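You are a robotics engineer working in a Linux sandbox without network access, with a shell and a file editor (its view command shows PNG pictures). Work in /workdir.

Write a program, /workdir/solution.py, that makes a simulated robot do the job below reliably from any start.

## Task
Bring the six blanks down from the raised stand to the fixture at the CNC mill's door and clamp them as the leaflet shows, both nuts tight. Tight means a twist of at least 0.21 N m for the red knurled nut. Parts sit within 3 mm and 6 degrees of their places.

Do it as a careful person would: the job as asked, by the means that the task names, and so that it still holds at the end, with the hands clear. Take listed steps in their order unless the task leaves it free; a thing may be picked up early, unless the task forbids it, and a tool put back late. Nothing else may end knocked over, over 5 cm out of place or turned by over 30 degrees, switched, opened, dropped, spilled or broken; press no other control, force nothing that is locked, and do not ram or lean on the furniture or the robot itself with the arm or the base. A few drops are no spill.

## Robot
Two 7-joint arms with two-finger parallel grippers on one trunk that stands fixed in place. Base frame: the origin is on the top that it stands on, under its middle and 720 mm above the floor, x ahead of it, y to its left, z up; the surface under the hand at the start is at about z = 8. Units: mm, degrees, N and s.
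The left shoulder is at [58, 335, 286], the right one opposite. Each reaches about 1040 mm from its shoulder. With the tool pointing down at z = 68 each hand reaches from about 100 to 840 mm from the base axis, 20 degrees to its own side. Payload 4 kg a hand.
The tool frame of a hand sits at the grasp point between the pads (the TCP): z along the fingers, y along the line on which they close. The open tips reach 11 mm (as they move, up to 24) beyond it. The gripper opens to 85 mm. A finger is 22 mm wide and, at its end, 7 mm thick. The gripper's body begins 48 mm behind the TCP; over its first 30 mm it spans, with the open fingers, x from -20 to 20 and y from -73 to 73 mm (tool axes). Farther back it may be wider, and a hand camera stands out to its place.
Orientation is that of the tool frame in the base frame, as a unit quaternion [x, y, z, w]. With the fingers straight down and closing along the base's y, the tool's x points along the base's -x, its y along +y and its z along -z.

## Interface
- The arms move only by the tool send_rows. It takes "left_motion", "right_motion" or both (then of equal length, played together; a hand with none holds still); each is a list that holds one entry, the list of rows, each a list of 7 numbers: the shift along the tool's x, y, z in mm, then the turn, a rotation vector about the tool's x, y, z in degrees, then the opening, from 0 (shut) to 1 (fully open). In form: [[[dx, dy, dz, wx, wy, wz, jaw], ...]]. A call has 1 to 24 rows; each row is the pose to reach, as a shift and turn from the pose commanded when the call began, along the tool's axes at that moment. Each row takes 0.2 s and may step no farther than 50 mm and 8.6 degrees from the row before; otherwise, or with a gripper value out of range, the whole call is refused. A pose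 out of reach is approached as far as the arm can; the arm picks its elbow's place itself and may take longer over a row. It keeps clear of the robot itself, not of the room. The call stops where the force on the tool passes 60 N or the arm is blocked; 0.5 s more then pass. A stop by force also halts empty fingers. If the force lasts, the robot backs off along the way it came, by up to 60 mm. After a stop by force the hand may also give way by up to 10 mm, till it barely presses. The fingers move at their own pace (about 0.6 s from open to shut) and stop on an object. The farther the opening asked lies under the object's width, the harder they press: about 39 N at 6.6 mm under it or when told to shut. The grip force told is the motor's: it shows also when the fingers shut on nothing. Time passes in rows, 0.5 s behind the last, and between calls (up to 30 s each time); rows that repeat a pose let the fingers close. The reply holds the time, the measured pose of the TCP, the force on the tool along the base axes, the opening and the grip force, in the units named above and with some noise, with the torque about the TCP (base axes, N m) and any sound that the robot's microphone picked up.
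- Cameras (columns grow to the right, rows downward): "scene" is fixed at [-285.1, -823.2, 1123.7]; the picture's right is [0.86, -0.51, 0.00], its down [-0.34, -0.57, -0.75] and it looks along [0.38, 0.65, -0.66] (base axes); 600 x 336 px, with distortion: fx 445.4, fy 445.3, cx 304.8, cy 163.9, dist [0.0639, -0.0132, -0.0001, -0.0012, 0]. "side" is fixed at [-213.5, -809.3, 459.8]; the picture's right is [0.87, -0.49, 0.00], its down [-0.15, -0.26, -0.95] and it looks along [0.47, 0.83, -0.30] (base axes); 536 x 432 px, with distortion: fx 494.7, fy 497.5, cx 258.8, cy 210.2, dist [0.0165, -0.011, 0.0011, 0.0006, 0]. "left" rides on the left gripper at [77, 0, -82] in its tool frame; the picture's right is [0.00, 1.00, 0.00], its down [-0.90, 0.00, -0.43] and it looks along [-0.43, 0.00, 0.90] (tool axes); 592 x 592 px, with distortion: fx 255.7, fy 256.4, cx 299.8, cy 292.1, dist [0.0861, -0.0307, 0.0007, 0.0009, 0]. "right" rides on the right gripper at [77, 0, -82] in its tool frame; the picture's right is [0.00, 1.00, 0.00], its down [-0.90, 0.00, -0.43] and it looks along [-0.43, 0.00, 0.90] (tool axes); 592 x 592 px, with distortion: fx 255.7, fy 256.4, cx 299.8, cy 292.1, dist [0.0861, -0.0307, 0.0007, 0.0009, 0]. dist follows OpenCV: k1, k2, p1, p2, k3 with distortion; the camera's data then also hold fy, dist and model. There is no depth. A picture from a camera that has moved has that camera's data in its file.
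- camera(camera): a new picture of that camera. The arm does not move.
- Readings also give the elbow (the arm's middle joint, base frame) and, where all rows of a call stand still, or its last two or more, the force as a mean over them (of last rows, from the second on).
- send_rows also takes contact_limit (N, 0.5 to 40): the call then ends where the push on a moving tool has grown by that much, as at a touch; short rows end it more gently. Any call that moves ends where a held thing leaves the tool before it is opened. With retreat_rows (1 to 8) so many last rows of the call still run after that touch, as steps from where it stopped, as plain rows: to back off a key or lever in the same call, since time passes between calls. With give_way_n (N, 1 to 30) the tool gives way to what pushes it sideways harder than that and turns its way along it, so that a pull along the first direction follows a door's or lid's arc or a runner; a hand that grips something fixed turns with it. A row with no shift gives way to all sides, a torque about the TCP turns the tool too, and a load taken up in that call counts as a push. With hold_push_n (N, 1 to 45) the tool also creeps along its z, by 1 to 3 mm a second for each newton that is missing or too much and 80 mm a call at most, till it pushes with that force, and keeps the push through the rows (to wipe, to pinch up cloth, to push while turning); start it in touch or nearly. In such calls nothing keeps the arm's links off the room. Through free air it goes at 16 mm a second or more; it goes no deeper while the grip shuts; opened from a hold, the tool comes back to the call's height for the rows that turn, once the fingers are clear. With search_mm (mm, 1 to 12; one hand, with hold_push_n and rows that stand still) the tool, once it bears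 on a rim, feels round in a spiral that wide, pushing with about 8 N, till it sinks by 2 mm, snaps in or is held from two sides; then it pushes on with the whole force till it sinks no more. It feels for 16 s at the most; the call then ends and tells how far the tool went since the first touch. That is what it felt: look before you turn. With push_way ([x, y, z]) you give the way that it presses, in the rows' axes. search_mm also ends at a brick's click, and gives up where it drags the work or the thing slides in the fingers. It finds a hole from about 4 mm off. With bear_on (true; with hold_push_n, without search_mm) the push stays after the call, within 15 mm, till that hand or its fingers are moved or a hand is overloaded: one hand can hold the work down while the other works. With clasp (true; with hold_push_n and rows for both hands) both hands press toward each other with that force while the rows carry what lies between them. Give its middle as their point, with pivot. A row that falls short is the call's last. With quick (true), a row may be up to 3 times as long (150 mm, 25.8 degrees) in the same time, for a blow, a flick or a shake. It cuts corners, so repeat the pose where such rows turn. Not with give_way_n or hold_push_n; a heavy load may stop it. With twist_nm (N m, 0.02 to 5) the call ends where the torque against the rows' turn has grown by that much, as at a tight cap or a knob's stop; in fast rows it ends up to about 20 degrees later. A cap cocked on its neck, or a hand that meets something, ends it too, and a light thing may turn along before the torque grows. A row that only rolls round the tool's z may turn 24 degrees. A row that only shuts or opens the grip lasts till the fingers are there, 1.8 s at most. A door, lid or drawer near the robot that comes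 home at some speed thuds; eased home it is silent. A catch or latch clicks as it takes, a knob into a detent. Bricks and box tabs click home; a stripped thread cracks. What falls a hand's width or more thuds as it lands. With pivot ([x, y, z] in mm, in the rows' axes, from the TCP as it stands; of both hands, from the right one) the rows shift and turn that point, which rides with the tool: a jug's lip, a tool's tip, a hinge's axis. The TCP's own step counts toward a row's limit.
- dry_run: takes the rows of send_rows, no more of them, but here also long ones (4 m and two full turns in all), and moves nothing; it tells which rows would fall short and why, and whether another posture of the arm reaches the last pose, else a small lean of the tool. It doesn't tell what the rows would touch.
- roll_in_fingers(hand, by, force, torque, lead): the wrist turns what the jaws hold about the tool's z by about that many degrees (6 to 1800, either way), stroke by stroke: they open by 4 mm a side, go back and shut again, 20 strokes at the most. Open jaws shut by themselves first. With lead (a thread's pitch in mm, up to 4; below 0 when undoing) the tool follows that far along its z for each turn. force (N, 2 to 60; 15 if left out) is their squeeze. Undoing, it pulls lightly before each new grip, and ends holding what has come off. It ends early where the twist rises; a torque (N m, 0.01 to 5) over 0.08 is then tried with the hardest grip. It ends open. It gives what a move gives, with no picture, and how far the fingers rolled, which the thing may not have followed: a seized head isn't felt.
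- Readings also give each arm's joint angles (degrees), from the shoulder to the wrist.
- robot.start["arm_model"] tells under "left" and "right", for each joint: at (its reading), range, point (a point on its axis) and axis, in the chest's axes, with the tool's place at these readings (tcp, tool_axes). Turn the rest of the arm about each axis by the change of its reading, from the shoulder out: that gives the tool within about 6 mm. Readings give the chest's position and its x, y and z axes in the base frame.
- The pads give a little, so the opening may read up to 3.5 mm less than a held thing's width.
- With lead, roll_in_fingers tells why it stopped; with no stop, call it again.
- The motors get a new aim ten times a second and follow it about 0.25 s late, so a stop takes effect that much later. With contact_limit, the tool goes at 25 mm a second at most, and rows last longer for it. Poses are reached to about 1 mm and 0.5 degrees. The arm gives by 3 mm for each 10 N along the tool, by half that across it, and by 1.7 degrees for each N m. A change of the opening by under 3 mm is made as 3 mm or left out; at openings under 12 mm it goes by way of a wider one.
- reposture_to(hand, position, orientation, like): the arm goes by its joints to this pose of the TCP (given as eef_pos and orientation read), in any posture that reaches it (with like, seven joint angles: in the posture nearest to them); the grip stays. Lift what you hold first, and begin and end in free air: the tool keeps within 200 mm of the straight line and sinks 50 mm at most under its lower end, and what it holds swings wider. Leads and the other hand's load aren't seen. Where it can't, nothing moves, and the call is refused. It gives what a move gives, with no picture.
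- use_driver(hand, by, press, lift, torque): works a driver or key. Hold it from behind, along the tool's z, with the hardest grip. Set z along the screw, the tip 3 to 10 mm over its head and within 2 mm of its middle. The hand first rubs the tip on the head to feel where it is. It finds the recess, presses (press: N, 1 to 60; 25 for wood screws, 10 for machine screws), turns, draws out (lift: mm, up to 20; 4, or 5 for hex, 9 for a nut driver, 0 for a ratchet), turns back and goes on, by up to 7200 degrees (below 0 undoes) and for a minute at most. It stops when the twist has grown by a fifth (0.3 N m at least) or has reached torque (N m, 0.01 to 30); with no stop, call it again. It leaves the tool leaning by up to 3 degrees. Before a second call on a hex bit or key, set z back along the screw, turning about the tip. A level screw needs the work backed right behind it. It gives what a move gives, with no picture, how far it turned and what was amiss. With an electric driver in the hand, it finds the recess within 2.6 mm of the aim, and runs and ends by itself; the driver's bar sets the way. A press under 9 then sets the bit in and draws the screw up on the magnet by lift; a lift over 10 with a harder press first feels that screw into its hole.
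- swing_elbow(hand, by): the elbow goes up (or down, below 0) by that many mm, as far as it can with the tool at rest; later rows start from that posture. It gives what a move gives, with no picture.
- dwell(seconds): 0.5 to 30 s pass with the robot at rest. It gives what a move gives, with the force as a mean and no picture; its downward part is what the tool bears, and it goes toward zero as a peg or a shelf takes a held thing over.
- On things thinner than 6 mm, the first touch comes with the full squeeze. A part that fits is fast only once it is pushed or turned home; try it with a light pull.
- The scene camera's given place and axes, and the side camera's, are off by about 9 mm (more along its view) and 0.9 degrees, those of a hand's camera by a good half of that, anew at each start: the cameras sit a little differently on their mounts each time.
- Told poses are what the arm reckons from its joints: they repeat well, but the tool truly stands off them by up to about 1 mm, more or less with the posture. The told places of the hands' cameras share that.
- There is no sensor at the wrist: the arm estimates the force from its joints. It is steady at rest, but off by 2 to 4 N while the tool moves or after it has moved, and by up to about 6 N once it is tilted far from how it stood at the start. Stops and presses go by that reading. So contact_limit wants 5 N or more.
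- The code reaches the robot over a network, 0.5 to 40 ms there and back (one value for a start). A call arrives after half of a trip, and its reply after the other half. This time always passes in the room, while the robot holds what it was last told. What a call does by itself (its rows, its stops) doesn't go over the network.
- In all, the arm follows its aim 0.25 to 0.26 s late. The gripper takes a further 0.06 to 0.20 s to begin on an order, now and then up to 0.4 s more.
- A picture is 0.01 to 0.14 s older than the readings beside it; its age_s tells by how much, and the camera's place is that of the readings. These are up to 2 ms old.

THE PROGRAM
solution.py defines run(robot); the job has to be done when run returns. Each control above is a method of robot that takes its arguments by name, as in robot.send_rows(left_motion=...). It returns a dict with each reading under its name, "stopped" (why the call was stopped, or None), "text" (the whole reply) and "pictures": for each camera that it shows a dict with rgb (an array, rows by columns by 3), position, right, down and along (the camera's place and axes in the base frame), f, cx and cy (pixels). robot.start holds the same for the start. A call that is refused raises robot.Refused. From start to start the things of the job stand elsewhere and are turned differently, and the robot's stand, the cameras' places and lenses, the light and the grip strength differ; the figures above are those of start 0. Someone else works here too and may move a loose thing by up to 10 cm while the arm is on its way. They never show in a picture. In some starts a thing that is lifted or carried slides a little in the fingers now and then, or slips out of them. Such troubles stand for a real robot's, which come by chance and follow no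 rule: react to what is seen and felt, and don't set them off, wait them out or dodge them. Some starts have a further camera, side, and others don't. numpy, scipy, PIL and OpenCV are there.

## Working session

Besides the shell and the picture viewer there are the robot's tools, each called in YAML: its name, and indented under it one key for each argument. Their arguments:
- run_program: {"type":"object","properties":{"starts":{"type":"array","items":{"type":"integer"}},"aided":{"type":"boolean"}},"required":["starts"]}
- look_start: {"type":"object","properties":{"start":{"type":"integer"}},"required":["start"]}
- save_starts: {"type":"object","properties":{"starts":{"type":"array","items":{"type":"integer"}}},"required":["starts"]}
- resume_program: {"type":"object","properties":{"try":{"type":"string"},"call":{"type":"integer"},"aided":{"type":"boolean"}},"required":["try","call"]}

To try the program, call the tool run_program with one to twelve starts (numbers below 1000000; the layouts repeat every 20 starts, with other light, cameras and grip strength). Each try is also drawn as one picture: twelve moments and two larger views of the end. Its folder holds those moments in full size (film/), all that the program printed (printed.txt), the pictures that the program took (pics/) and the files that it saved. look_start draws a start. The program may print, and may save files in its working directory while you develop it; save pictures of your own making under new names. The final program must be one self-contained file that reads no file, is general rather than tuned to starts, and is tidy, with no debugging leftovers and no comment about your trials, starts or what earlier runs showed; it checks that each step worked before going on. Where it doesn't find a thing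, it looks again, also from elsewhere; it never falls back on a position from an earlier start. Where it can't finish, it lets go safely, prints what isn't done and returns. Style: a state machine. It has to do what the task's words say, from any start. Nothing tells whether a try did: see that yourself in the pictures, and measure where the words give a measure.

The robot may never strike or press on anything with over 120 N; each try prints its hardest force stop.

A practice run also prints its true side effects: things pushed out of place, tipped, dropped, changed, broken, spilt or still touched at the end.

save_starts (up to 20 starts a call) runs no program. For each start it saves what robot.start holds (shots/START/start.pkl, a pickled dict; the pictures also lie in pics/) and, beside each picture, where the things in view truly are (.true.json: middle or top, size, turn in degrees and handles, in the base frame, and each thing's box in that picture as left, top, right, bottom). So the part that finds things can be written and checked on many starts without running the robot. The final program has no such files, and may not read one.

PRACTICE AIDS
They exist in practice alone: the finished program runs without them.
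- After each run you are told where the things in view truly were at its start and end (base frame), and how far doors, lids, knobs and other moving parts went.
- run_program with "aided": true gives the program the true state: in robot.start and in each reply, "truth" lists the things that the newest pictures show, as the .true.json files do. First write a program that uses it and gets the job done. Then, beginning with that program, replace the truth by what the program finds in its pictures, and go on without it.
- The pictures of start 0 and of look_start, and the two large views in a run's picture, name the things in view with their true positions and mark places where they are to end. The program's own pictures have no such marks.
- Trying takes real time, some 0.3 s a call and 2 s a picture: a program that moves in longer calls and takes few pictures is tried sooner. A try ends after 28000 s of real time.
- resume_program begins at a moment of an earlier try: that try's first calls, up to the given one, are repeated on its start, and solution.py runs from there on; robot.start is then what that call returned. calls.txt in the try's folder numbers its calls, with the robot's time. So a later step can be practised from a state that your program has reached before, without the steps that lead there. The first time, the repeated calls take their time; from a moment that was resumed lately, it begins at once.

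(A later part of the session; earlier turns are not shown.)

```bash
cd /workdir && cat src/b_vision.py
```

```text
# ---------------------------------------------------------------------------------------------
# Vision
# ---------------------------------------------------------------------------------------------

SIDEWAYS = (5, 5, 0.1, 0.05)    # a spread for `fit` that leaves height and tilt as they are


def yellowness(rgb):
    return (rgb[..., :2].min(-1) - rgb[..., 2]) / (rgb.max(-1) + 4)


class View:
    """One hand-camera picture. `mount` is that camera's error on its mount (shift, turn)."""

    def __init__(self, picture, tool, opening, mount):
        self.rgb = np.asarray(picture["rgb"], np.float32)
        axes = np.column_stack([picture["right"], picture["down"], picture["along"]])
        self.told = Frame(np.array(picture["position"], float), Rotation.from_matrix(axes).as_matrix())
        self.focal = np.array([picture["f"], picture.get("fy", picture["f"])])
        self.centre = np.array([picture["cx"], picture["cy"]])
        self.dist = np.array(picture.get("dist", np.zeros(5)), float)
        self.size = np.array(self.rgb.shape[1::-1])
        self.tool, self.opening = tool, opening
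        self.tone = cv2.GaussianBlur(16 * np.sqrt(self.rgb + 8), (0, 0), 0.7)
        self.remount(mount)

    def remount(self, mount):
        turn = Rotation.from_rotvec(mount[3:], degrees=True).as_matrix()
        self.eye = Frame(self.told.out(mount[:3]), self.told.axes @ turn)

    def project(self, points):
        local = self.eye.into(points)
        x, y = np.moveaxis(local[..., :2] / np.maximum(local[..., 2:], 1.0), -1, 0)
        k1, k2, p1, p2, k3 = self.dist
        x, y = np.clip(x, -3, 3), np.clip(y, -3, 3)
        r2 = np.minimum(x * x + y * y, 3.0)
        gain = 1 + r2 * (k1 + r2 * (k2 + r2 * k3))
        bent = np.stack([x * gain + 2 * p1 * x * y + p2 * (r2 + 2 * x * x),
                         y * gain + p1 * (r2 + 2 * y * y) + 2 * p2 * x * y], -1)
        return bent * self.focal + self.centre

    def at(self, image, pixels):
        """Nearest-pixel values; the picture's border stands for all that lies outside it."""
        column, row = np.moveaxis(np.clip(np.rint(pixels), 0, self.size - 1).astype(int), -1, 0)
        return image[row, column]

    @cached_property
    def open_area(self):
        """True where the picture shows the room and not the hand's own gripper."""
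        area = np.zeros(self.rgb.shape[:2], np.uint8)
        area[3:-3, 3:-3] = 1
        tip, inner, outer, crank = finger_joints(self.opening)
        links = [(12, [tip + (-1, 1), tip + (9, 1), inner + (14, 8), inner + (-9, 0)]),
                 (20, [inner + (-6, 6), inner + (8, 6), (22, -77), (5, -77)]),
                 (14, [inner + (0, 12), outer + (8, 6), crank + (9, 0), (25, -77)]),
                 (22, [(0, -47), (20, -47), (40, -77), (0, -77)])]
        for side, (half, outline) in itertools.product((-1, 1), links):
            corners = [(x, side * y, z) for x in (-half, half) for y, z in outline]
            hull = cv2.convexHull(np.rint(self.project(self.tool.out(corners))).astype(np.int32))
            cv2.fillConvexPoly(area, hull, 0)
        return area.astype(bool)

    @cached_property
    def grain(self):
        """Each pixel's edge direction as a doubled angle (complex), near 1 long on a clear edge."""
        rise = (cv2.Sobel(self.tone, cv2.CV_32F, 1, 0) + 1j * cv2.Sobel(self.tone, cv2.CV_32F, 0, 1)) / 8
        power = (np.abs(rise) ** 2).mean(-1)
        floor = 1.0 + 4 * np.median(power)
        return gaussian_filter((rise ** 2).mean(-1) / (power + floor), 0.8).astype(np.complex64)

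    def agreement(self, pixels, normals):
        """Near 1 where a clear edge runs across the normal, near -1 where it runs along it."""
        return (self.at(self.grain, pixels) * (normals @ (1, -1j)) ** 2).real

    @cached_property
    def busy(self):
        """True where edges of several directions lie near, as they do on every part."""
        return uniform_filter(np.abs(self.grain), 41) - np.abs(uniform_filter(self.grain, 41)) > 0.02

    @cached_property
    def colours(self):
        """How far each pixel has each named colour, from 0 to 1."""
        smooth = cv2.GaussianBlur(self.rgb, (0, 0), 0.8)
        r, g, b = np.moveaxis(smooth + 4, -1, 0)
        top = np.maximum(np.maximum(r, g), b)
        lightness = g / np.median(g[self.open_area])
        red = np.clip(((r - g) / top - 1.5 * np.abs(g - b) / top - 0.08) * 8, 0, 1)
        blue = np.clip(((b - g) / top - 0.12) * 12, 0, 1)
        yellow = np.clip((yellowness(smooth) - 0.14) * 10, 0, 1)
        return {"red": red, "blue": blue,
                "black": np.clip((0.8 - lightness) * 5, 0, 1) * np.maximum(1 - red - blue - yellow, 0),
                "metal": np.clip((lightness - 0.35) * 6, 0, 1) * np.maximum(1 - red - blue, 0)}

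    def from_above(self, image, corner, size, height):
        """The image as a 1 mm map of a level plane: rows along y, columns along x."""
        y, x = np.mgrid[:size[1], :size[0]]
        pixels = self.project(np.stack([x + corner[0], y + corner[1], np.full(x.shape, height)], -1))
        flat = cv2.remap(image, pixels.astype(np.float32), None, cv2.INTER_LINEAR,
                         borderMode=cv2.BORDER_REPLICATE)
        return flat, self.at(self.open_area, pixels)

    def nearest_edges(self, pixels, normals, reach, rising=False):
        """Offset along each normal to the best edge within reach, and that edge's weight."""
        steps = np.arange(-reach - 1.0, reach + 1.01, 0.5)
        spots = pixels[:, None] + steps[:, None] * normals[:, None]
        profile = np.stack([map_coordinates(self.tone[..., c], [spots[..., 1], spots[..., 0]],
                                            order=1, mode="nearest") for c in range(3)], -1)
        slope = profile[:, 2:] - profile[:, :-2]
        strength = slope.mean(-1) if rising else np.sqrt((slope ** 2).mean(-1))
        before, here, after = strength[:, :-2], strength[:, 1:-1], strength[:, 2:]
        steps = steps[2:-2]
        merit = np.where((here >= before) & (here > after), here, 0) * np.exp(-(steps / reach) ** 2)
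        best = np.arange(len(pixels)), merit.argmax(1)
        bend = np.minimum(before[best] - 2 * here[best] + after[best], -1e-6)
        offset = steps[best[1]] + np.clip(0.25 * (before[best] - after[best]) / bend, -0.3, 0.3)
        found = np.maximum(merit[best], 0)
        return offset, found ** 2 / (found ** 2 + 9)


def pocket_centres(fixture):
    return fixture.out(np.column_stack([POCKETS, np.full(len(POCKETS), PLATE_TOP)]))


def spot_fixture(view):
    """Rough (x, y, z, yaw) of the fixture from the pattern of its pockets, or None."""
    corner = view.eye.origin[:2] - 550
    flat, seen = view.from_above(view.tone.mean(-1), corner, (1100, 1100), PLATE_TOP)
    flat = cv2.GaussianBlur(flat, (0, 0), 1.0)
    slopes = [cv2.Sobel(flat, cv2.CV_32F, 1, 0) / 8, cv2.Sobel(flat, cv2.CV_32F, 0, 1) / 8]
    scale = seen / (np.hypot(*slopes) + 1.5)
    y, x = np.mgrid[-18:19, -18:19]
    radius = np.maximum(np.hypot(x, y), 1)
    ring = np.exp(-0.5 * ((radius - RIM_RADIUS) / 0.9) ** 2)
    roundness = sum(cv2.filter2D(slope * scale, -1, ring * outward / radius / ring.sum())
                    for slope, outward in zip(slopes, (x, y)))
    rows, columns = np.nonzero((roundness == maximum_filter(roundness, 21)) & (roundness > 0.25))
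    strongest = np.argsort(-roundness[rows, columns])[:16]
    peaks = (columns + corner[0] + 1j * (rows + corner[1]))[strongest]
    pattern = POCKETS @ (1, 1j)
    best, most = None, 4.0
    for a, b in itertools.permutations(peaks, 2):
        for i, j in itertools.combinations(pattern, 2):
            factor = (b - a) / (j - i)
            if 0.85 < abs(factor) < 1.18:
                misses = np.abs((a + factor * (pattern - i))[:, None] - peaks).min(1)
                matched = np.maximum(1 - (misses / 7) ** 2, 0).sum()
                if matched > most:
                    best, most = (a - factor * i, factor), matched
    if best is None:
        return None
    middle, factor = best
    sight = np.array([middle.real, middle.imag, PLATE_TOP]) - view.eye.origin
    top = view.eye.origin + sight / abs(factor)
    return np.array([*(top - PLATE_TOP * UP), np.degrees(np.angle(factor))])


def measure_rim(view, centre):
    """The pixel at which the middle of the pocket near `centre` shows, or None."""
    outward = direction(np.arange(0, 360, 7.5), 90.0)
    centre, radius = centre.copy(), RIM_RADIUS
    for reach in (4, 3, 2, 2):
        rim = centre + radius * outward
        pixels = view.project(rim)
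        normals = unit(view.project(rim + 0.1 * np.cross(outward, UP)) - pixels) @ [[0, -1], [1, 0]]
        offset, weight = view.nearest_edges(pixels, normals, reach, rising=True)
        weight *= view.at(view.open_area, pixels)
        effect = np.column_stack([((view.project(rim + step) - pixels) * normals).sum(1)
                                  for step in ((1, 0, 0), (0, 1, 0), outward)])
        change, miss = robust_solve(effect, offset, weight, np.zeros(3), np.array([5, 5, 0.5]))
        centre[:2] += change[:2]
        radius += change[2]
    if np.mean((weight > 0.3) & (np.abs(miss) < 0.7)) < 0.65 or abs(radius - RIM_RADIUS) > 1.2:
        return None
    return view.project(centre)


def robust_solve(effect, offset, weight, drift, spread):
    """The step that explains the edge offsets, heeding outliers little. `drift` is how far the
    unknowns already are from their prior, and `spread` how far they may be."""
    trust = weight
    for tolerance in (2.0, 1.0, 0.7, 0.7, 0.7):
        normal = effect.T @ (effect * trust[:, None]) + np.diag(spread ** -2.0)
        change = np.linalg.solve(normal, effect.T @ (trust * offset) - drift / spread ** 2)
        miss = offset - effect @ change
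        trust = weight / (1 + (miss / tolerance) ** 2)
    return change, miss


def calibrate_camera(views):
    """Solves for a camera's mount error and the fixture's frame together, and remounts the views."""
    def misses(unknown):
        centres = pocket_centres(Frame.level(*unknown[6:]))
        for view in views:
            view.remount(unknown[:6])
        rows = [view.project(centres[number]) - pixel for view, number, pixel in sightings]
        return np.concatenate(rows + [unknown[:6] / (8, 8, 20, 0.8, 0.8, 0.8), unknown[8:9] / 0.5])

    guesses = [spot_fixture(view) for view in views]
    for _ in range(2):
        sightings = [(view, number, measure_rim(view, centre))
                     for view, guess in zip(views, guesses) if guess is not None
                     for number, centre in enumerate(pocket_centres(Frame.level(*guess)))]
        sightings = [sighting for sighting in sightings if sighting[2] is not None]
        if len(sightings) < 6:
            raise Setback("too few of the fixture's pockets show")
        guess = guesses[views.index(sightings[-1][0])]
        solution = least_squares(misses, np.concatenate([np.zeros(6), guess]), loss="soft_l1").x
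        miss = np.abs(misses(solution)[:-7]).mean()
        guesses = [solution[6:]] * len(views)
    if miss > 0.6 or len({view for view, *_ in sightings}) < 3:
        raise Setback("the pictures of the fixture do not agree")
    return solution[:6], Frame.level(*solution[6:])


def spot_stand(views, fixture):
    """The box, in the fixture's frame, that the blue stand fills."""
    corner = fixture.origin[:2] - 600
    maps = [view.from_above(view.colours["blue"], corner, (1200, 1200), STAND_TOP) for view in views]
    blue = sum(flat * seen for flat, seen in maps) / (sum(seen * 1.0 for _, seen in maps) + 0.5)
    count, labels = cv2.connectedComponents((blue > 0.65).astype(np.uint8))
    areas = np.bincount(labels.ravel())[1:]
    if count < 2 or areas.max() < 4000:
        raise Setback("the stand is not in sight")
    rows, columns = np.nonzero(labels == 1 + areas.argmax())
    top = fixture.into(np.column_stack([columns + corner[0], rows + corner[1], 0 * rows]))
    return (*top.min(0)[:2], 0), (*top.max(0)[:2], STAND_TOP)


def outline(kind, centres, axes, eye, count):
    """Points and tangents along the edges of parts at the given poses, and which of them the part
    itself leaves in sight of the eye. Arrays are (poses, points, ...)."""
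    centres, axes = centres[:, None], axes[:, None]
    eye_height = ((eye - centres) * axes).sum(-1)
    aside = eye - centres - eye_height[..., None] * axes
    eye_range = np.maximum(np.linalg.norm(aside, axis=-1), 1e-6)
    basis = np.concatenate([unit(aside), np.cross(axes, unit(aside)), axes], 1)

    circles = [(r, h) for r, *ends in kind.drums for h in ends]
    circles += [(kind.bore, h) for h in (kind.foot, kind.head) if kind.bore]
    radii, heights, angles, straight = [], [], [], []
    for r, h in circles:
        if not any(wider > r > kind.bore and h in ends for wider, *ends in kind.drums):
            for angle in np.linspace(0, 2 * np.pi, max(8, int(count * r / 15)), endpoint=False):
                radii.append(r), heights.append(h), straight.append(False)
                angles.append(np.full_like(eye_range, angle))
    for (r, low, high), side in itertools.product(kind.drums, (-1, 1)):
        for h in np.linspace(low, high, int((high - low) * count / 120) + 2)[1:-1]:
            radii.append(r), heights.append(h), straight.append(True)
            angles.append(side * np.arccos(np.minimum(r / eye_range, 1)))
    radii, straight, angles = np.array(radii), np.array(straight), np.concatenate(angles, 1)
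    x, y, z = radii * np.cos(angles), radii * np.sin(angles), np.broadcast_to(heights, angles.shape)

    visible = ~straight | (eye_range > radii + 0.2 * np.abs(eye_height))
    dx, dy, dz = eye_range - x, -y, eye_height - z + 1e-6
    closest = -(x * dx + y * dy) / (dx * dx + dy * dy + 1e-9)
    for r, low, high in kind.drums:
        first, last = np.sort([(low + 0.05 - z) / dz, (high - 0.05 - z) / dz], axis=0)
        along = np.clip(closest, np.maximum(first, 0), last)
        visible &= (last <= 0) | (np.hypot(x + along * dx, y + along * dy) > r - 0.05)
    tangents = np.where(straight[:, None], UP, np.stack([-np.sin(angles), np.cos(angles), 0 * x], -1))
    return centres + np.stack([x, y, z], -1) @ basis, tangents @ basis, visible


def traced(view, kind, centres, axes, count):
    """The outline in the picture: points, pixels, pixel normals, visibility."""
    points, tangents, visible = outline(kind, centres, axes, view.eye.origin, count)
    pixels = view.project(points)
    normals = unit(view.project(points + 0.1 * tangents) - pixels) @ [[0, -1], [1, 0]]
    return points, pixels, normals, visible


def misfit(view, part, hinges, reach):
    """For each point of a part's outline that a picture shows: its normal, how the part's shifts,
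    turns and swelling move it along that, and the offset, weight and agreement of the edge there."""
    *trace, visible = traced(view, part.kind, part.centre[None], part.axis[None], 48)
    seen = visible & view.at(view.open_area, trace[1])
    points, pixels, normals = (values[seen & (seen.sum() > 0.3 * visible.sum())] for values in trace)
    levers = points - part.centre
    steps = [*np.eye(3), *np.cross(np.radians(hinges)[:, None], levers),
             unit(levers - np.outer(levers @ part.axis, part.axis))]
    effect = np.column_stack([((view.project(points + step) - pixels) * normals).sum(1) for step in steps])
    return normals, effect, *view.nearest_edges(pixels, normals, reach), view.agreement(pixels, normals)


def fit(views, guess, spread):
    """Moves a part's outline onto the pictures' edges. `spread` is how far off the guess may be:
    along x, y and z, and in tilt. The outline may also swell a little, as chamfers blur it, and
    each further picture may be shifted a little against the first."""
    part = Part(guess.kind, guess.centre, guess.axis)
    hinge = direction(heading_of(part.axis) + 90.0, 90.0)
    hinges = np.array([hinge, np.cross(part.axis, hinge)])
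    spread = np.array([*spread, spread[-1], 0.4] + [1, 1] * (len(views) - 1))
    drift = np.zeros(len(spread))
    for reach in (5, 3, 2, 2):
        normals, *rest = zip(*(misfit(view, part, hinges, reach) for view in views))
        effect, offset, weight, agreement = map(np.concatenate, rest)
        if not all(map(len, normals)):
            return Part(guess.kind, guess.centre, guess.axis)
        effect = np.hstack([effect, block_diag(*normals)[:, 2:]])
        change, miss = robust_solve(effect, offset, weight, drift, spread)
        change[5] = 0
        drift += change
        part.centre = guess.centre + drift[:3]
        part.axis = Rotation.from_rotvec(change[3:5] @ hinges, degrees=True).apply(part.axis)
        part.match = np.mean((weight > 0.15) & (np.abs(miss) < 1) & (agreement > 0.1))
    part.match *= np.exp(-np.sum((drift[6:] / 7) ** 2))
    return part


def silhouette(view, part, margin=-1.5):
    """True at the pixels that a part covers."""
    mask = np.zeros(view.rgb.shape[:2], np.uint8)
    turn = Rotation.align_vectors(part.axis, UP)[0]
    ring = turn.apply(direction(np.arange(0, 360, 20), 90.0))
    for r, *ends in part.kind.drums:
        pixels = view.project(part.station(np.array(ends))[:, None] + (r + margin) * ring)
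        cv2.fillConvexPoly(mask, cv2.convexHull(np.rint(pixels).reshape(-1, 2).astype(np.int32)), 1)
    return (mask > 0) & view.open_area


def leave_out(view, parts):
    """Strikes known parts from a picture, so that their edges are not taken for another's."""
    for part in parts:
        view.open_area &= ~silhouette(view, part, 1.5)


def true_kind(views, part):
    """Tells steel from brass, by the pixels that glare has not washed out."""
    if part.kind.colour != "metal":
        return part.kind
    pixels = np.concatenate([view.rgb[silhouette(view, part)] for view in views])
    shaded = pixels[:, 2] <= max(166, np.percentile(pixels[:, 2], 10))
    return BRASS if np.median(yellowness(pixels[shaded])) > 0.2 else STEEL


def edge_scores(view, pixels, normals, visible):
    """How well each outline runs along the picture's edges, up to 1."""
    seen = visible & view.at(view.open_area, pixels)
    length = np.maximum(seen.sum(-1), 0.7 * visible.sum(-1))
    return (view.agreement(pixels, normals) * seen).sum(-1) / length


def propose(view, kind, spots, axes):
    """Guesses at such parts, given the spots they may rest on and their possible axes: for each
    likely place a few rival poses."""
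    middle = (kind.foot + kind.head) / 2
    offsets = np.outer(kind.rest_height(tilt_of(axes)), UP) - middle * axes * (1, 1, 0)
    pixels = view.project(spots + (offsets + middle * axes).mean(0))
    tinted = uniform_filter(view.colours[kind.colour], 9) > 0.25
    likely = view.at(view.open_area & view.busy & tinted, pixels)
    spots, pixels = spots[likely], pixels[likely]
    tiles = np.unique(spots // 24, axis=0, return_inverse=True)[1].ravel()
    least, most = (0.35, 10) if len(axes) == 1 else (0.28, 25)
    guesses = {}
    for tile in set(tiles):
        places, shifts = spots[tiles == tile], pixels[tiles == tile, None, None]
        _, drawn, normals, visible = traced(view, kind, places.mean(0) + offsets, axes, 20)
        scores = edge_scores(view, drawn + (shifts - shifts.mean(0)), normals, visible).T
        if scores.max() > least:
            rivals = [Part(kind, places[scores[i].argmax()] + offsets[i], axes[i], scores[i].max())
                      for i in np.argsort(-scores.max(1))[:6]]
            guesses[rivals[0]] = rivals
    return [guesses[best] for best in distinct(guesses, view)[:most]]


def distinct(parts, view):
    """The best matched of the parts that claim the same room or the same piece of the picture."""
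    def sight(part):
        return unit(part.middle - view.eye.origin)

    kept = []
    for part in sorted(parts, key=lambda part: -part.match):
        if all(part.is_apart(other) and np.linalg.norm(sight(part) - sight(other))
               * part.distance(view.eye.origin) > 16 for other in kept):
            kept.append(part)
    return kept


def hunt(view, kind, spots, axes, doubt=0.0):
    """The proposed parts that stand a closer fit. Less likely kinds of pose are given some doubt."""
    found = []
    for rivals in propose(view, kind, spots, axes):
        spread = SIDEWAYS if len(axes) == 1 else (5, 5, 3, 8)
        part = max((fit([view], guess, spread) for guess in rivals), key=lambda part: part.match)
        part.match -= doubt
        inside = silhouette(view, part)
        if part.match > 0.52 and inside.any() and view.colours[kind.colour][inside].mean() > 0.6:
            part.kind = true_kind([view], part)
            found.append(part)
    return found


def find_parts(view, spots, seats, dropped=None):
    """The parts that stand on the spots or seats. One of the dropped kind may also lie there."""
    holes, upright = spots[spots[:, 2] >= PLATE_TOP] - SPIGOT * UP, UP[None]
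    found = hunt(view, STEEL, holes, upright) + hunt(view, STEEL, spots, upright, 0.05)
    for kind, places in itertools.product((CLAMP, NUT), (seats, spots)):
        found += hunt(view, kind, places, upright)
    if dropped:
        found += hunt(view, dropped, spots, -upright, 0.03)
        leave_out(view, [part for part in distinct(found, view) if part.match > 0.72])
        found += hunt(view, dropped, spots, direction(*grid(range(0, 360, 15), dropped.rests).T), 0.06)
    return distinct(found, view)


def evidence(view, kind, pixels, normals, visible):
    """Edges along an outline speak for it, bare or wrongly coloured stretches against it. Metal
    may mirror the blue stand."""
    colour = view.colours[kind.colour] + view.colours["blue"] * (kind.colour == "metal")
    tinted = np.maximum(*(view.at(colour, pixels + step * normals) for step in (-2, 2)))
    seen = visible & view.at(view.open_area, pixels)
    return ((view.agreement(pixels, normals) + tinted - 1.2) * seen).sum(-1)


def find_pose(views, kind, near, others):
    """How such a part lies near a point among others, judged from several sides, or None."""
    def support(part):
        pose = part.centre[None], part.axis[None]
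        return np.mean([evidence(view, kind, *traced(view, kind, *pose, 48)[1:]) for view in views])

    axes = np.concatenate([direction(np.arange(0, 360, 14 / max(np.sin(np.radians(tilt)), 0.01)), tilt)
                           for tilt in range(0, 181, 15)])
    centres = near - (kind.foot + kind.head) / 2 * axes
    shifts = grid(*[range(-24, 25, 2)] * 3)
    over_bench = (centres[:, 2] - kind.rest_height(tilt_of(axes)))[:, None] + shifts[:, 2]
    scores = np.where(over_bench > -4, 0.0, -np.inf)
    for view in views:
        leave_out(view, others)
        moves = 2 * np.rint((view.project(near + shifts) - view.project(near)) / 2)
        moves, which = np.unique(moves, axis=0, return_inverse=True)
        for row, pixels, *rest in zip(scores, *traced(view, kind, centres, axes, 20)[1:]):
            row += evidence(view, kind, pixels + moves[:, None], *rest)[which.ravel()]
    best = max((fit(views, Part(kind, centres[i] + shifts[scores[i].argmax()], axes[i]), (3, 3, 3, 8))
                for i in np.argsort(-scores.max(1))[:20]), key=support)
    if support(best) < 24:
        return None
    if abs(best.axis[2]) > np.cos(np.radians(6)):
        best = fit(views, Part(kind, best.centre, np.sign(best.axis[2]) * UP), (3, 3, 3, 0.05))
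    best.kind = true_kind(views, best)
    return best


def find_held(view, load):
    """Where the part sits in the fingers now, in the tool frame. It may have slid or swung."""
    shifts = np.arange(-12, 12.1, 1.5)
    changes = grid(shifts, [0], shifts, np.arange(-32, 33, 8))
    centres = view.tool.out(load.centre + changes[:, :3])
    axes = Rotation.from_euler("y", changes[:, 3:], degrees=True).apply(load.axis) @ view.tool.axes.T
    scores = edge_scores(view, *traced(view, load.kind, centres, axes, 30)[1:])
    oddness = np.linalg.norm(changes / (1, 1, 1, 2), axis=1)
    kept, moved = (fit([view], Part(load.kind, centres[i], axes[i]), (1.5, 1.5, 1.5, 0.4))
                   for i in (oddness.argmin(), (scores - oddness / 150).argmax()))
    doubt = 0.05 + moved.distance(kept.centre) / 70
    best = (moved if moved.match > kept.match + doubt else kept).seen_from(view.tool)
    return best if best.match > 0.4 and best.distance(load.centre) > 2.2 else load


def is_there(views, expected):
    """Whether pictures from at least two sides show the part where it is expected."""
    views = [view for view in views if fit([view], expected, (3, 3, 1, 1)).match > 0.45]
    sights = [unit(expected.centre - view.eye.origin) for view in views]
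    if len(views) < 2 or cdist(sights, sights).max() < 0.22:
        return False
    off = fit(views, expected, (3, 3, 3, 1)).centre - expected.centre
    return max(np.hypot(*off[:2]), abs(off[2])) < 4.5
```

```bash
cd /workdir && cat dev/ed.py dev/build.sh dev/k1.py; grep -n "ft_force" dev/mock.py dev/smoke.py dev/shim.py; grep -n "feel_for_hole" -r dev/*.py | grep -v sol.py | head
```

```text
def sub(f,a,b):
    s=open(f).read(); assert s.count(a)==1,(f,a,s.count(a)); open(f,'w').write(s.replace(a,b))
def between(f,a,b,new):
    s=open(f).read(); assert s.count(a)==1,(f,a,s.count(a)); i=s.index(a); j=s.index(b,i) if b else len(s); open(f,'w').write(s[:i]+new+s[j:])
A,V,S,D,J=('/workdir/src/'+n+'.py' for n in ('a_head','b_vision','c_space','d_arm','e_job'))
#!/bin/bash
# build.sh [dev|final] [extra]
cd /workdir; cat src/[a-y]_*.py > dev/sol.py
[ "$1" = dev ] && cat dev/sol.py dev/shim.py $2 > solution.py
[ "$1" = final ] && cp dev/sol.py solution.py
true
from lg import *
import sol,os,sys
from multiprocessing import Pool
def cases():
    out=[]
    for d in sorted(glob.glob('../runs/01[2369]_*')+glob.glob('../runs/02*')):
        if not os.path.exists(d+'/log.pkl'): continue
        run=d.split('/')[-1]; L=load(run); i=0
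        while i<len(L):
            j=i
            while j<len(L) and L[j]['state']=='CHECK': j+=1
            if j>i+1 and 'expected' in L[j-1] and L[j-1]['truth']: out.append((run,j-1,L[i:j]))
            i=j+1
    return out
def one(c):
    run,i,es=c; x=P(es[-1]['expected']); vs=[view(e) for e in es]
    T=[p.t for e in es for p in tparts(e)]; t=min(T,key=lambda t:np.linalg.norm(t['centre']-x.middle))
    ms=[fit([v],x,(3,3,1,1)).match for v in vs]; good=[v for v,m in zip(vs,ms) if m>.45]; al=[v for v,m in zip(vs,ms) if m>.25]
    if len(good)<2: return None
    a=fit(good,x,(3,3,3,1)); b=fit(good,x,(3,3,3,8)); c=fit(al,x,(3,3,3,8))
    hy=[x]+[Part(x.kind,x.centre+4*UP+28*(ax-UP),ax) for ax in direction(np.arange(0,360,60),12.)]
    f=[fit(al,h,(3,3,3,5)) for h in hy]; d=max(f,key=lambda p:p.match)
    return run,i,x.kind.name[:5],t['tilt'],len(good),*[float(tilt_of(p.axis)) for p in (a,b,c,d)],f[0].match,d.match,(d.centre-x.centre)[2]
if __name__=='__main__':
    with Pool(2) as P_: R=[r for r in P_.map(one,cases(),4) if r]
    pickle.dump(R,open('/tmp/k1.pkl','wb'))
    for k in ('steel','brass','bell ','knurl'):
        A=np.array([r[5:9] for r in R if r[2]==k and r[3]<3]); print(k,len(A),*[np.percentile(A[:,j],[50,95,100]).round(1) for j in range(4)])
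    for r in R:
        if r[3]>=3 or (r[8]>5 and r[2] in('steel','brass')): print(*r[:5],np.array(r[5:]))
dev/mock.py:15:        for k in SH: r.update({k+'_eef_pos':s.tool[k].origin,k+'_orientation':Rotation.from_matrix(s.tool[k].axes).as_quat(),k+'_width':s.w[k],k+'_ft_force':np.zeros(3),k+'_wrist_torque':[0,0,.3*bool(s.held[k] and s.turn.get(s.held[k][0],0)>2200)]})
dev/shim.py:37:            print(f"  {r['t']} {sd[0]} {p} w{r[sd+'_width']} g{r[sd+'_grip_force']} F{np.array(r[sd+'_ft_force'])} Tz{r[sd+'_wrist_torque'][2]} q{np.round(r[sd+'_joint angles']).astype(int)} el{_el(sd,r,R):.0f}",o or '',extra or '')
dev/e12.py:124:    def feel_for_hole(self):
```

```bash
cd /workdir && ls runs | tr '\n' ' '; echo; grep -l "search_mm" runs/*/calls.txt 2>/dev/null | tr '\n' ' '; echo; head -c 600 runs/021_start53/calls.txt; cat dev/mock.py dev/smoke.py; cat dev/shim.py
```

```text
002_start6 003_start6 004_start16 005_start16 006_start16 007_start16 008_start16 009_start20 009_start26 010_start21 010_start22 010_start23 010_start24 010_start25 010_start27 010_start28 010_start29 010_start30 010_start31 010_start32 010_start33 011_start23 012_start22 012_start29 012_start31 012_start35 013_start34 013_start36 013_start37 013_start38 013_start39 013_start40 013_start44 013_start47 014_start41 014_start42 014_start43 014_start45 014_start46 014_start48 014_start49 014_start50 014_start51 014_start52 015_start24 015_start25 015_start26 015_start28 015_start32 015_start33 015_start43 015_start51 016_start24 016_start25 016_start26 016_start28 016_start32 016_start33 016_start43 016_start51 017_start43 018_start43 019_start16 019_start24 019_start30 019_start31 019_start32 019_start48 020_start20 020_start21 020_start25 020_start27 020_start29 020_start33 020_start34 020_start37 021_start53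 021_start54 021_start55 021_start56 021_start57 021_start58 021_start59 021_start60 021_start61 021_start62 022_start54 022_start55 022_start56 022_start57 023_start103 023_start104 023_start105 023_start107 023_start108 023_start111 023_start16 023_start54 024_start104 025_start104 

1 0.1 s camera
2 2.3 s reposture_to
3 3.7 s reposture_to
4 5.4 s reposture_to
5 5.4 s camera
6 11.2 s reposture_to
7 11.2 s camera
8 15.2 s reposture_to
9 15.2 s camera
10 21.0 s reposture_to
11 21.0 s camera
12 22.9 s reposture_to
13 22.9 s camera
14 26.9 s reposture_to
15 29.6 s reposture_to
16 31.5 s reposture_to
17 33.5 s reposture_to
18 33.5 s camera
19 36.3 s reposture_to
20 36.4 s camera
21 39.6 s reposture_to
22 39.6 s camera
23 42.3 s reposture_to
24 45.0 s reposture_to
25 45.0 s camera
26 56.2 s reposture_to
27 57.7 s reposture_to
28 59.8 s reposture_to
29 61.7 s send_rows
30 64.2 s from t6 import *
import sys, types, io, contextlib
NV=1
class Mock:
    class Refused(Exception): pass
    def __init__(s,st,edit=None):
        s.start=load(st); s.cell,s.parts=world(st)
        if edit: edit(s)
        s.tool={k:Frame(np.array(s.start[k+'_eef_pos']),Rotation.from_quat(s.start[k+'_orientation']).as_matrix()) for k in SH}
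        s.w={k:85. for k in SH}; s.held={k:None for k in SH}; s.t=0; s.calls=0; s.turn={}; s.pics=0; s.dev=[]; s.q={}; s.hops=0; s.trep=0
    def pose(s,k):
        a=s.tool[k]; yaw=heading_of(a.axes[:,1])-90; return np.array([*a.out(16*UP),yaw,slope(-a.axes[:,2],yaw)])
    def reply(s,stop=None):
        r={'stopped':stop,'text':''}
        for k in SH: r.update({k+'_eef_pos':s.tool[k].origin,k+'_orientation':Rotation.from_matrix(s.tool[k].axes).as_quat(),k+'_width':s.w[k],k+'_ft_force':np.zeros(3),k+'_wrist_torque':[0,0,.3*bool(s.held[k] and s.turn.get(s.held[k][0],0)>2200)]})
        return r
    def dry_run(s,**k): return {'text':'ok'}
    def reposture_to(s,hand,position,orientation,like):
        from k3 import fk
        k=hand; sg=np.array([-1,1,1,1,1,1] if k=='left' else [1,1,1,-1,1,-1]); like=np.array(like)
        q0=s.q[k] if s.q.get(k) is not None else np.insert(joints_for(SH[k],s.pose(k))*sg,2,0); p0=s.pose(k); s.q[k]=like
        n=s.tool[k]=Frame(np.array(position),Rotation.from_quat(orientation).as_matrix()); s.calls+=1; s.hops+=1
        dt=.6+np.abs(like-q0).max()*.05; s.t+=dt; s.trep+=dt
        assert np.linalg.norm(fk(SH[k],k[0],like)[2]-s.pose(k)[:3])<2 and np.abs(fk(SH[k],k[0],like)[3].as_matrix()-n.axes).max()<.01
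        mid=fk(SH[k],k[0],(q0+like)/2)[2]; a,b=p0[:3],s.pose(k)[:3]; u=np.clip((mid-a)@(b-a)/((b-a)@(b-a)+1e-9),0,1)
        s.dev.append(np.linalg.norm(a+u*(b-a)-mid)); assert mid[2]>min(a[2],b[2])-40
        if s.held[k]: p,l=s.held[k]; p.centre=n.out(l.centre); p.axis=n.axes@l.axis
        return s.reply()
    def dwell(s,seconds): s.t+=seconds; return s.reply()
    def send_rows(s,**kw):
        k='left' if 'left_motion' in kw else 'right'; rows=np.array(kw[k+'_motion'][0]); f=s.tool[k]; s.q[k]=None; s.calls+=1; s.t+=.5
        assert len(rows)<=24 and np.abs(rows).max()<400
        for r in rows:
            s.t+=.2
            n=Frame(f.out(r[:3]),f.axes@Rotation.from_rotvec(r[3:6],degrees=True).as_matrix()); o=s.tool[k]
            d=Rotation.from_matrix(o.axes.T@n.axes).as_rotvec(degrees=True)
            assert np.linalg.norm(n.origin-o.origin)<50 and (np.linalg.norm(d)<8.6 or (np.linalg.norm(d[:2])<.05 and abs(d[2])<24)),(d,n.origin-o.origin)
            assert 0<=r[6]<=1
            if s.held[k] and s.turn.get(s.held[k][0],0)>20 and r[6]==0 and n.origin[2]>o.origin[2]+.5: n=o
            s.tool[k]=n
            if r[6]>0: s.held[k]=None; s.w[k]=r[6]*85
            elif not s.held[k]:
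                p=min(s.parts,key=lambda p:p.distance(n.out(16*UP))); s.w[k]=0
                if p.distance(n.out(16*UP))<14: s.held[k]=(p,p.seen_from(n)); s.w[k]=p.kind.width
            if s.held[k]:
                p,l=s.held[k]; p.centre=n.out(l.centre); p.axis=n.axes@l.axis
                if p.kind is NUT and 115<p.centre[2]<138 and s.cell.ground(p.centre)==67:
                    s.turn[p]=s.turn.get(p,0)+np.linalg.norm(d)
                    if s.turn[p]>2200 and 'twist_nm' in kw: return s.reply('the torque grew')
        return s.reply()
mock_route=_route=Reach.route; RL=[]
def route(R,a,b,seed):
    t=time.time(); o=_route(R,a,b,seed); RL.append((R,a,b,time.time()-t,o))
    if time.time()-t>1.5 or o is None: print('route',a.round(),b.round(),'%.1fs'%(time.time()-t),None if o is None else len(o),file=sys.stderr)
    return o
Reach.route=route
def play(st,edit=None,verbose=True):
    m=Mock(st,edit)
    def look(a):
        m.pics+=1; a.camera=Frame(np.array([77,0,-82.]),np.array([[0,1,0],[-.9,0,-.43],[-.43,0,.9]]).T)
        return types.SimpleNamespace(eye=Frame(a.tool.out(a.camera.origin),a.tool.axes@a.camera.axes),tool=a.tool)
    sol.find_pose=lambda v,kind,near,o:next((Part(p.kind,p.centre.copy(),p.axis.copy(),.6) for p in m.parts if p.kind is kind and np.linalg.norm(p.middle-near)<28),None)
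    sol.Arm.look=look
    sol.fit=lambda v,p,s:Part(p.kind,p.centre,p.axis,.7)
    sol.spot_fixture=lambda v:np.array([*m.cell.fixture.origin,0])
    sol.calibrate_camera=lambda v:(np.zeros(6),m.cell.fixture)
    sol.spot_stand=lambda *a:m.cell.surfaces[-1]
    sol.find_parts=lambda v,spots,seats,dr:[Part(p.kind,p.centre.copy(),p.axis.copy(),1) for p in m.parts if (p.is_upright or p.kind is dr) and len(spots) and np.linalg.norm(spots[:,:2]-p.centre[:2],axis=1).min()<5]
    sol.find_held=lambda v,l:l
    sol.is_there=lambda v,e:len(v)>NV
    J=Job(m); log=[]
    for name in ('grip','lower','tighten','search','inspect'):
        def w(f=getattr(J,name),name=name):
            p=J.arm.pose
            log.append(f"{name[0]}{J.arm.side[0].upper()}({p[0]:.0f},{p[1]:.0f} y{wrap(p[3]):.0f} l{p[4]:.0f})" if name!='tighten' else 'stroke%s%s/%d'%(J.arm.side[0],J.stroke.start[3:],J.stroke.angle)); return f()
        setattr(J,name,w)
    t=time.time(); o=io.StringIO()
    with contextlib.redirect_stdout(o): J.run()
    msg=[l for l in o.getvalue().split('\n') if l and not l.startswith('pull')]
    if verbose: print(st,len(m.parts),f'cpu {time.time()-t:.0f} sim {m.t:.0f} calls {m.calls} pics {m.pics} hops {m.hops} {m.trep:.0f}s dev {np.percentile(m.dev,[50,95,100]).round()}',msg,'\n    ',' '.join(log))
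    return J,m,msg,log
if __name__=='__main__':
    for st in sys.argv[1:]: play(int(st))
# runs ../solution.py (with shim) on the mock robot, with blank pictures and mocked perception
import mock, t6, os, sys, numpy as np, pickle
src=open('/workdir/solution.py').read(); os.chdir('/tmp')
import types; M=types.ModuleType('S'); sys.modules['S']=M; exec(compile(src,'S','exec'),M.__dict__)
st=int(sys.argv[1]); os.chdir('/workdir/dev'); m=mock.Mock(st); os.chdir('/tmp')
rep=m.reply
def reply(stop=None):
    r=rep(stop); r['t']=round(m.t,1)
    for k in ('left','right'): r.update({k+'_grip_force':0,k+'_joint angles':np.zeros(7),k+'_elbow':np.zeros(3)})
    return r
m.reply=reply
def camera(camera):
    p=dict(m.start['pictures'][camera]); T=m.tool[camera]; A=T.axes@np.array([[0,1,0],[-.9,0,-.43],[-.43,0,.9]]).T
    p.update(position=T.out([77,0,-82]),right=A[:,0],down=A[:,1],along=A[:,2]); return {'pictures':{camera:p}}
m.camera=camera
K={k.name:k for k in (M.STEEL,M.BRASS,M.CLAMP,M.NUT)}
cp=lambda p,q:M.Part(K[p.kind.name],p.centre.copy(),p.axis.copy(),q)
M.spot_fixture=lambda v:np.array([*m.cell.fixture.origin,0]); M.calibrate_camera=lambda v:(np.zeros(6),m.cell.fixture); M.spot_stand=lambda *a:m.cell.surfaces[-1]
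M.find_parts=lambda v,spots,seats,dr:[cp(p,1) for p in m.parts if (p.is_upright or K[p.kind.name] is dr) and len(spots) and np.linalg.norm(spots[:,:2]-p.centre[:2],axis=1).min()<5]
M.find_held=lambda v,l:l; M.is_there=lambda v,e:True; M.fit=lambda v,p,s:M.Part(p.kind,p.centre,p.axis,.7)
M.find_pose=lambda v,kind,near,o:next((cp(p,.6) for p in m.parts if p.kind.name==kind.name and np.linalg.norm(p.middle-near)<28),None)
M.run(m)


# ===== development shim (not part of the final program) =====
import pickle as _pk, time as _tm, traceback as _tb
np.set_printoptions(suppress=True, precision=1, linewidth=220)
_LOG=[]; _S={'state':'', 't':0, 'truth':[], 'n':0}
_KH={'steel':11,'brass':11,'bell ':15,'red k':5}
import builtins as _bi
_DBG=open('debug.txt','w',buffering=1)
def print(*a):
    _bi.print(*a,file=_DBG)
    if not str(a[0]).startswith(('  ','==','DROP','GRIP: test')): _bi.print(f"[{_S['t']}]",*a)
def _el(sd,r,R):
    sh=np.array([60,330 if sd=='left' else -330,286.]); w=r[sd+'_eef_pos']-HAND*R[:,2]
    return np.linalg.norm(skeleton(sh,joints_for(sh,np.array([*(w-(HAND+16)*UP),0,0])))[0]-r[sd+'_elbow'])
class _Robot:
    def __init__(s,r): s._r=r; s.start=r.start; s.Refused=r.Refused
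    def __getattr__(s,name):
        f=getattr(s._r,name)
        def call(**k):
            r=f(**k); _S['n']+=1
            if name=='camera':
                _S['truth']=r.get('truth',[]); _S['r']=r; return r
            if name=='dry_run':
                if 'fall short' in r['text']: print('   DRY',r['text'][:200])
                return r
            sd='left' if 'left_motion' in k or k.get('hand')=='left' else 'right'
            R=Rotation.from_quat(r[sd+'_orientation']).as_matrix(); yaw=heading_of(R[:,1])-90
            p=np.array([*(r[sd+'_eef_pos']+16*R[:,2]),wrap(yaw),slope(-R[:,2],yaw)])
            _S['t']=r['t']
            extra=[l[:170] for l in r['text'].split('\n') if not l.startswith(('t:','left_','right_','chest','left joints','right joints'))]
            extra=[l.split(';')[0] if l.startswith('stopped') and 'asked' in l else l for l in extra]
            o={a:(b if a!='like' else np.round(b).astype(int).tolist()) for a,b in k.items() if 'motion' not in a and a not in('push_way','position','orientation','hand')}
            if 'leant' in r['text'] or 'out of reach' in r['text']:
                _S['w']=_S.get('w',0)+1
                if _S['w']<4: print('!',_S['state'],p,extra)
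            print(f"  {r['t']} {sd[0]} {p} w{r[sd+'_width']} g{r[sd+'_grip_force']} F{np.array(r[sd+'_ft_force'])} Tz{r[sd+'_wrist_torque'][2]} q{np.round(r[sd+'_joint angles']).astype(int)} el{_el(sd,r,R):.0f}",o or '',extra or '')
            return r
        return call
def _d(p):
    s=f"{p.kind.name[:5]}{p.centre} tilt{tilt_of(p.axis):.0f}@{heading_of(p.axis):.0f} m{p.match:.2f}"
    T=[t for t in _S['truth'] if t['name'][:5] in _KH]
    if T:
        t=min(T,key=lambda t:np.linalg.norm(t['centre']-p.middle))
        s+=f" <{t['name'][:5]} err{p.middle-t['centre']} t{t['tilt']}>"
    return s
def _wrap():
    g=globals()
    look=Arm.look
    def look2(a):
        v=look(a); r=_S['r']
        print(f"  PIC {len(_LOG)}")
        _LOG.append(dict(state=_S['state'],side=a.side,pic={k:x for k,x in r['pictures'][a.side].items() if k!='rgb'},tool=(a.tool.origin,a.tool.axes),width=a.width,mount=a.mount,truth=r.get('truth'),t=_S['t']))
        return v
    Arm.look=look2
    def tup(p): return (p.kind.name,p.centre,p.axis,p.match)
    fp,fh,it,cc,ss=find_parts,find_held,is_there,calibrate_camera,spot_stand
    def fp2(*a,**k):
        t=_tm.process_time(); o=fp(*a,**k); print(f'  FOUND {_tm.process_time()-t:.1f}s',' | '.join(map(_d,o))); _LOG[-1]['found']=[tup(p) for p in o]; return o
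    def fh2(v,l):
        o=fh(v,l); print('  HELD was',l.centre,round(l.grip_angle,1),'now',o.centre,round(o.grip_angle,1),'same' if o is l else '',_d(Part(o.kind,v.tool.out(o.centre),v.tool.axes@o.axis,o.match)),'' if o is l else 'PRIOR '+_d(Part(l.kind,v.tool.out(l.centre),v.tool.axes@l.axis,0))); _LOG[-1]['held']=(tup(l),tup(o)); return o
    def it2(v,e,*a,**k):
        o=it(v,e,*a,**k); ps=[fit([x],e,(3,3,1,1)) for x in v]; gd=[x for x,p in zip(v,ps) if p.match>.45]
        print('  THERE',o,fit(gd,e,(3,3,3,1)).centre-e.centre if len(gd)>1 else None,' '.join(f'm{p.match:.2f}' for p in ps),_d(e)); _LOG[-1]['expected']=tup(e); return o
    fq=find_pose
    def fq2(v,k,n,ot):
        o=fq(v,k,n,ot); print('  POSE',k.name,n,o and _d(o)); _LOG[-1]['pose']=(k.name,n,o and tup(o)); return o
    g['find_pose']=fq2
    def cc2(v):
        o=cc(v); print('  CAL',o[0].round(2).tolist(),o[1].origin.round(2).tolist(),heading_of(o[1].axes[:,0]).round(2)); _LOG[-1]['cal']=(o[0],o[1].origin,o[1].axes); return o
    def ss2(*a):
        o=ss(*a); print('  STAND',np.array(o).tolist()); return o
    g.update(find_parts=fp2,find_held=fh2,is_there=it2,calibrate_camera=cc2,spot_stand=ss2)
    for st in State:
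        n=st.name.lower()
        if hasattr(Job,n):
            def w(self,f=getattr(Job,n),n=st.name):
                _S['state']=n; print(f"== {n} t={_S['t']} call={_S['n']} wall={_tm.time()-_T0:.0f}",self.seat.name if self.seat else '')
                if '_hook' in g: _hook(self,n)
                return f(self)
            setattr(Job,n,w)
_run=run
def run(robot):
    global _T0
    _T0=_tm.time(); _wrap()
    try: _run(_Robot(robot))
    except Exception as e: print('  '+_tb.format_exc()); raise SystemExit(repr(e))
    finally: _pk.dump(_LOG,open('log.pkl','wb'))
```

```bash
cd /workdir && for f in $(grep -l "search_mm" runs/0[12]*/debug.txt); do awk -v f=$f '/^== LOWER/{s=$0} /search_mm/{print f, s}' $f; done | cut -c1-130; echo; cat runs/0[12]*/debug.txt | grep -c "^== LOWER"; grep -h -A4 "^== START_THREAD" runs/02[0-3]*/debug.txt | awk '/^==/{n=0} {n++} n==3' | sed 's/.*\] w/w/; s/ Tz.*//' | tr '\n' ';' | cut -c1-3000
```

```text
runs/012_start29/debug.txt == LOWER t=593.2 call=261 wall=1079 steel blank 3
runs/013_start36/debug.txt == LOWER t=212.8 call=89 wall=397 steel blank 2
runs/013_start38/debug.txt == LOWER t=2531.0 call=482 wall=6955 knurled nut over the brass blanks
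runs/013_start39/debug.txt == LOWER t=146.6 call=79 wall=275 steel blank 2
runs/013_start44/debug.txt == LOWER t=79.8 call=39 wall=148 steel blank 1
runs/013_start44/debug.txt == LOWER t=389.2 call=180 wall=780 steel blank 3
runs/013_start47/debug.txt == LOWER t=152.5 call=79 wall=292 steel blank 2
runs/013_start47/debug.txt == LOWER t=737.0 call=197 wall=1917 brass blank 1
runs/016_start28/debug.txt == LOWER t=450.6 call=199 wall=861 brass blank 1
runs/016_start28/debug.txt == LOWER t=706.4 call=341 wall=1234 knurled nut over the brass blanks
runs/016_start32/debug.txt == LOWER t=1221.1 call=445 wall=2092 knurled nut over the brass blanks
runs/019_start24/debug.txt == LOWER t=507.5 call=256 wall=863 brass blank 2
runs/019_start24/debug.txt == LOWER t=593.9 call=305 wall=1012 brass blank 3
runs/022_start54/debug.txt == LOWER t=178.2 call=103 wall=238 brass blank 1
runs/022_start55/debug.txt == LOWER t=216.8 call=127 wall=313 brass blank 2
runs/022_start56/debug.txt == LOWER t=176.2 call=103 wall=233 brass blank 1
runs/022_start56/debug.txt == LOWER t=220.8 call=130 wall=313 brass blank 2
runs/023_start103/debug.txt == LOWER t=181.1 call=103 wall=287 brass blank 1
runs/023_start104/debug.txt == LOWER t=84.2 call=41 wall=135 steel blank 1
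runs/023_start107/debug.txt == LOWER t=183.4 call=105 wall=292 brass blank 1
runs/023_start107/debug.txt == LOWER t=226.0 call=131 wall=357 brass blank 2
runs/023_start107/debug.txt == LOWER t=270.7 call=155 wall=432 brass blank 3
runs/023_start108/debug.txt == LOWER t=81.7 call=38 wall=137 steel blank 1
runs/023_start111/debug.txt == LOWER t=83.0 call=38 wall=134 steel blank 1
runs/023_start111/debug.txt == LOWER t=284.1 call=157 wall=426 brass blank 3
runs/023_start54/debug.txt == LOWER t=219.4 call=127 wall=353 brass blank 2

435
w29.5 g38.7 F[ 3.9  2.2 -3. ];w29.2 g39.0 F[ 3.8  2.3 -4.1];w29.1 g43.8 F[ 0.8  2.9 -3.5];w30.1 g43.7 F[ 1.9  1.  -3.9];w30.0 g33.8 F[ -1.3   0.5 -11.5];w29.7 g34.1 F[-0.9 -1.7 -0.4];w29.7 g34.1 F[-0.7 -1.1 -1.2];w29.7 g33.5 F[-0.7  1.3 -5.7];w29.2 g24.9 F[  5.    3.7 -22.9];w29.9 g24.7 F[-1.  -2.1 -5.6];w29.2 g23.0 F[ 3.3  2.3 -5.1];w30.0 g22.7 F[ 3.5  4.5 -6.2];w30.1 g22.1 F[ 2.8  1.6 -3.8];w29.1 g22.0 F[-0.4 -0.1 -7. ];w30.0 g34.8 F[ 2.9  4.6 -3.2];w29.6 g34.8 F[ 0.7  2.6 -6.7];w29.6 g29.7 F[ 5.6  1.2 -2.9];w29.2 g29.9 F[  5.5   7.5 -10.5];w29.6 g26.8 F[ 1.9  1.6 -5.6];w29.2 g26.7 F[ 4.6  1.2 -5. ];w29.3 g43.4 F[-2.  -1.6 -2.9];w29.7 g43.8 F[-1.4  1.1 -4.8];w28.8 g20.4 F[  1.1   0.1 -13.1];w29.1 g20.3 F[ 1.9  1.3 -4.2];w29.5 g38.4 F[ 2.6  1.7 -3.6];w28.8 g38.9 F[ 8.8  3.8 -6.2];
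```

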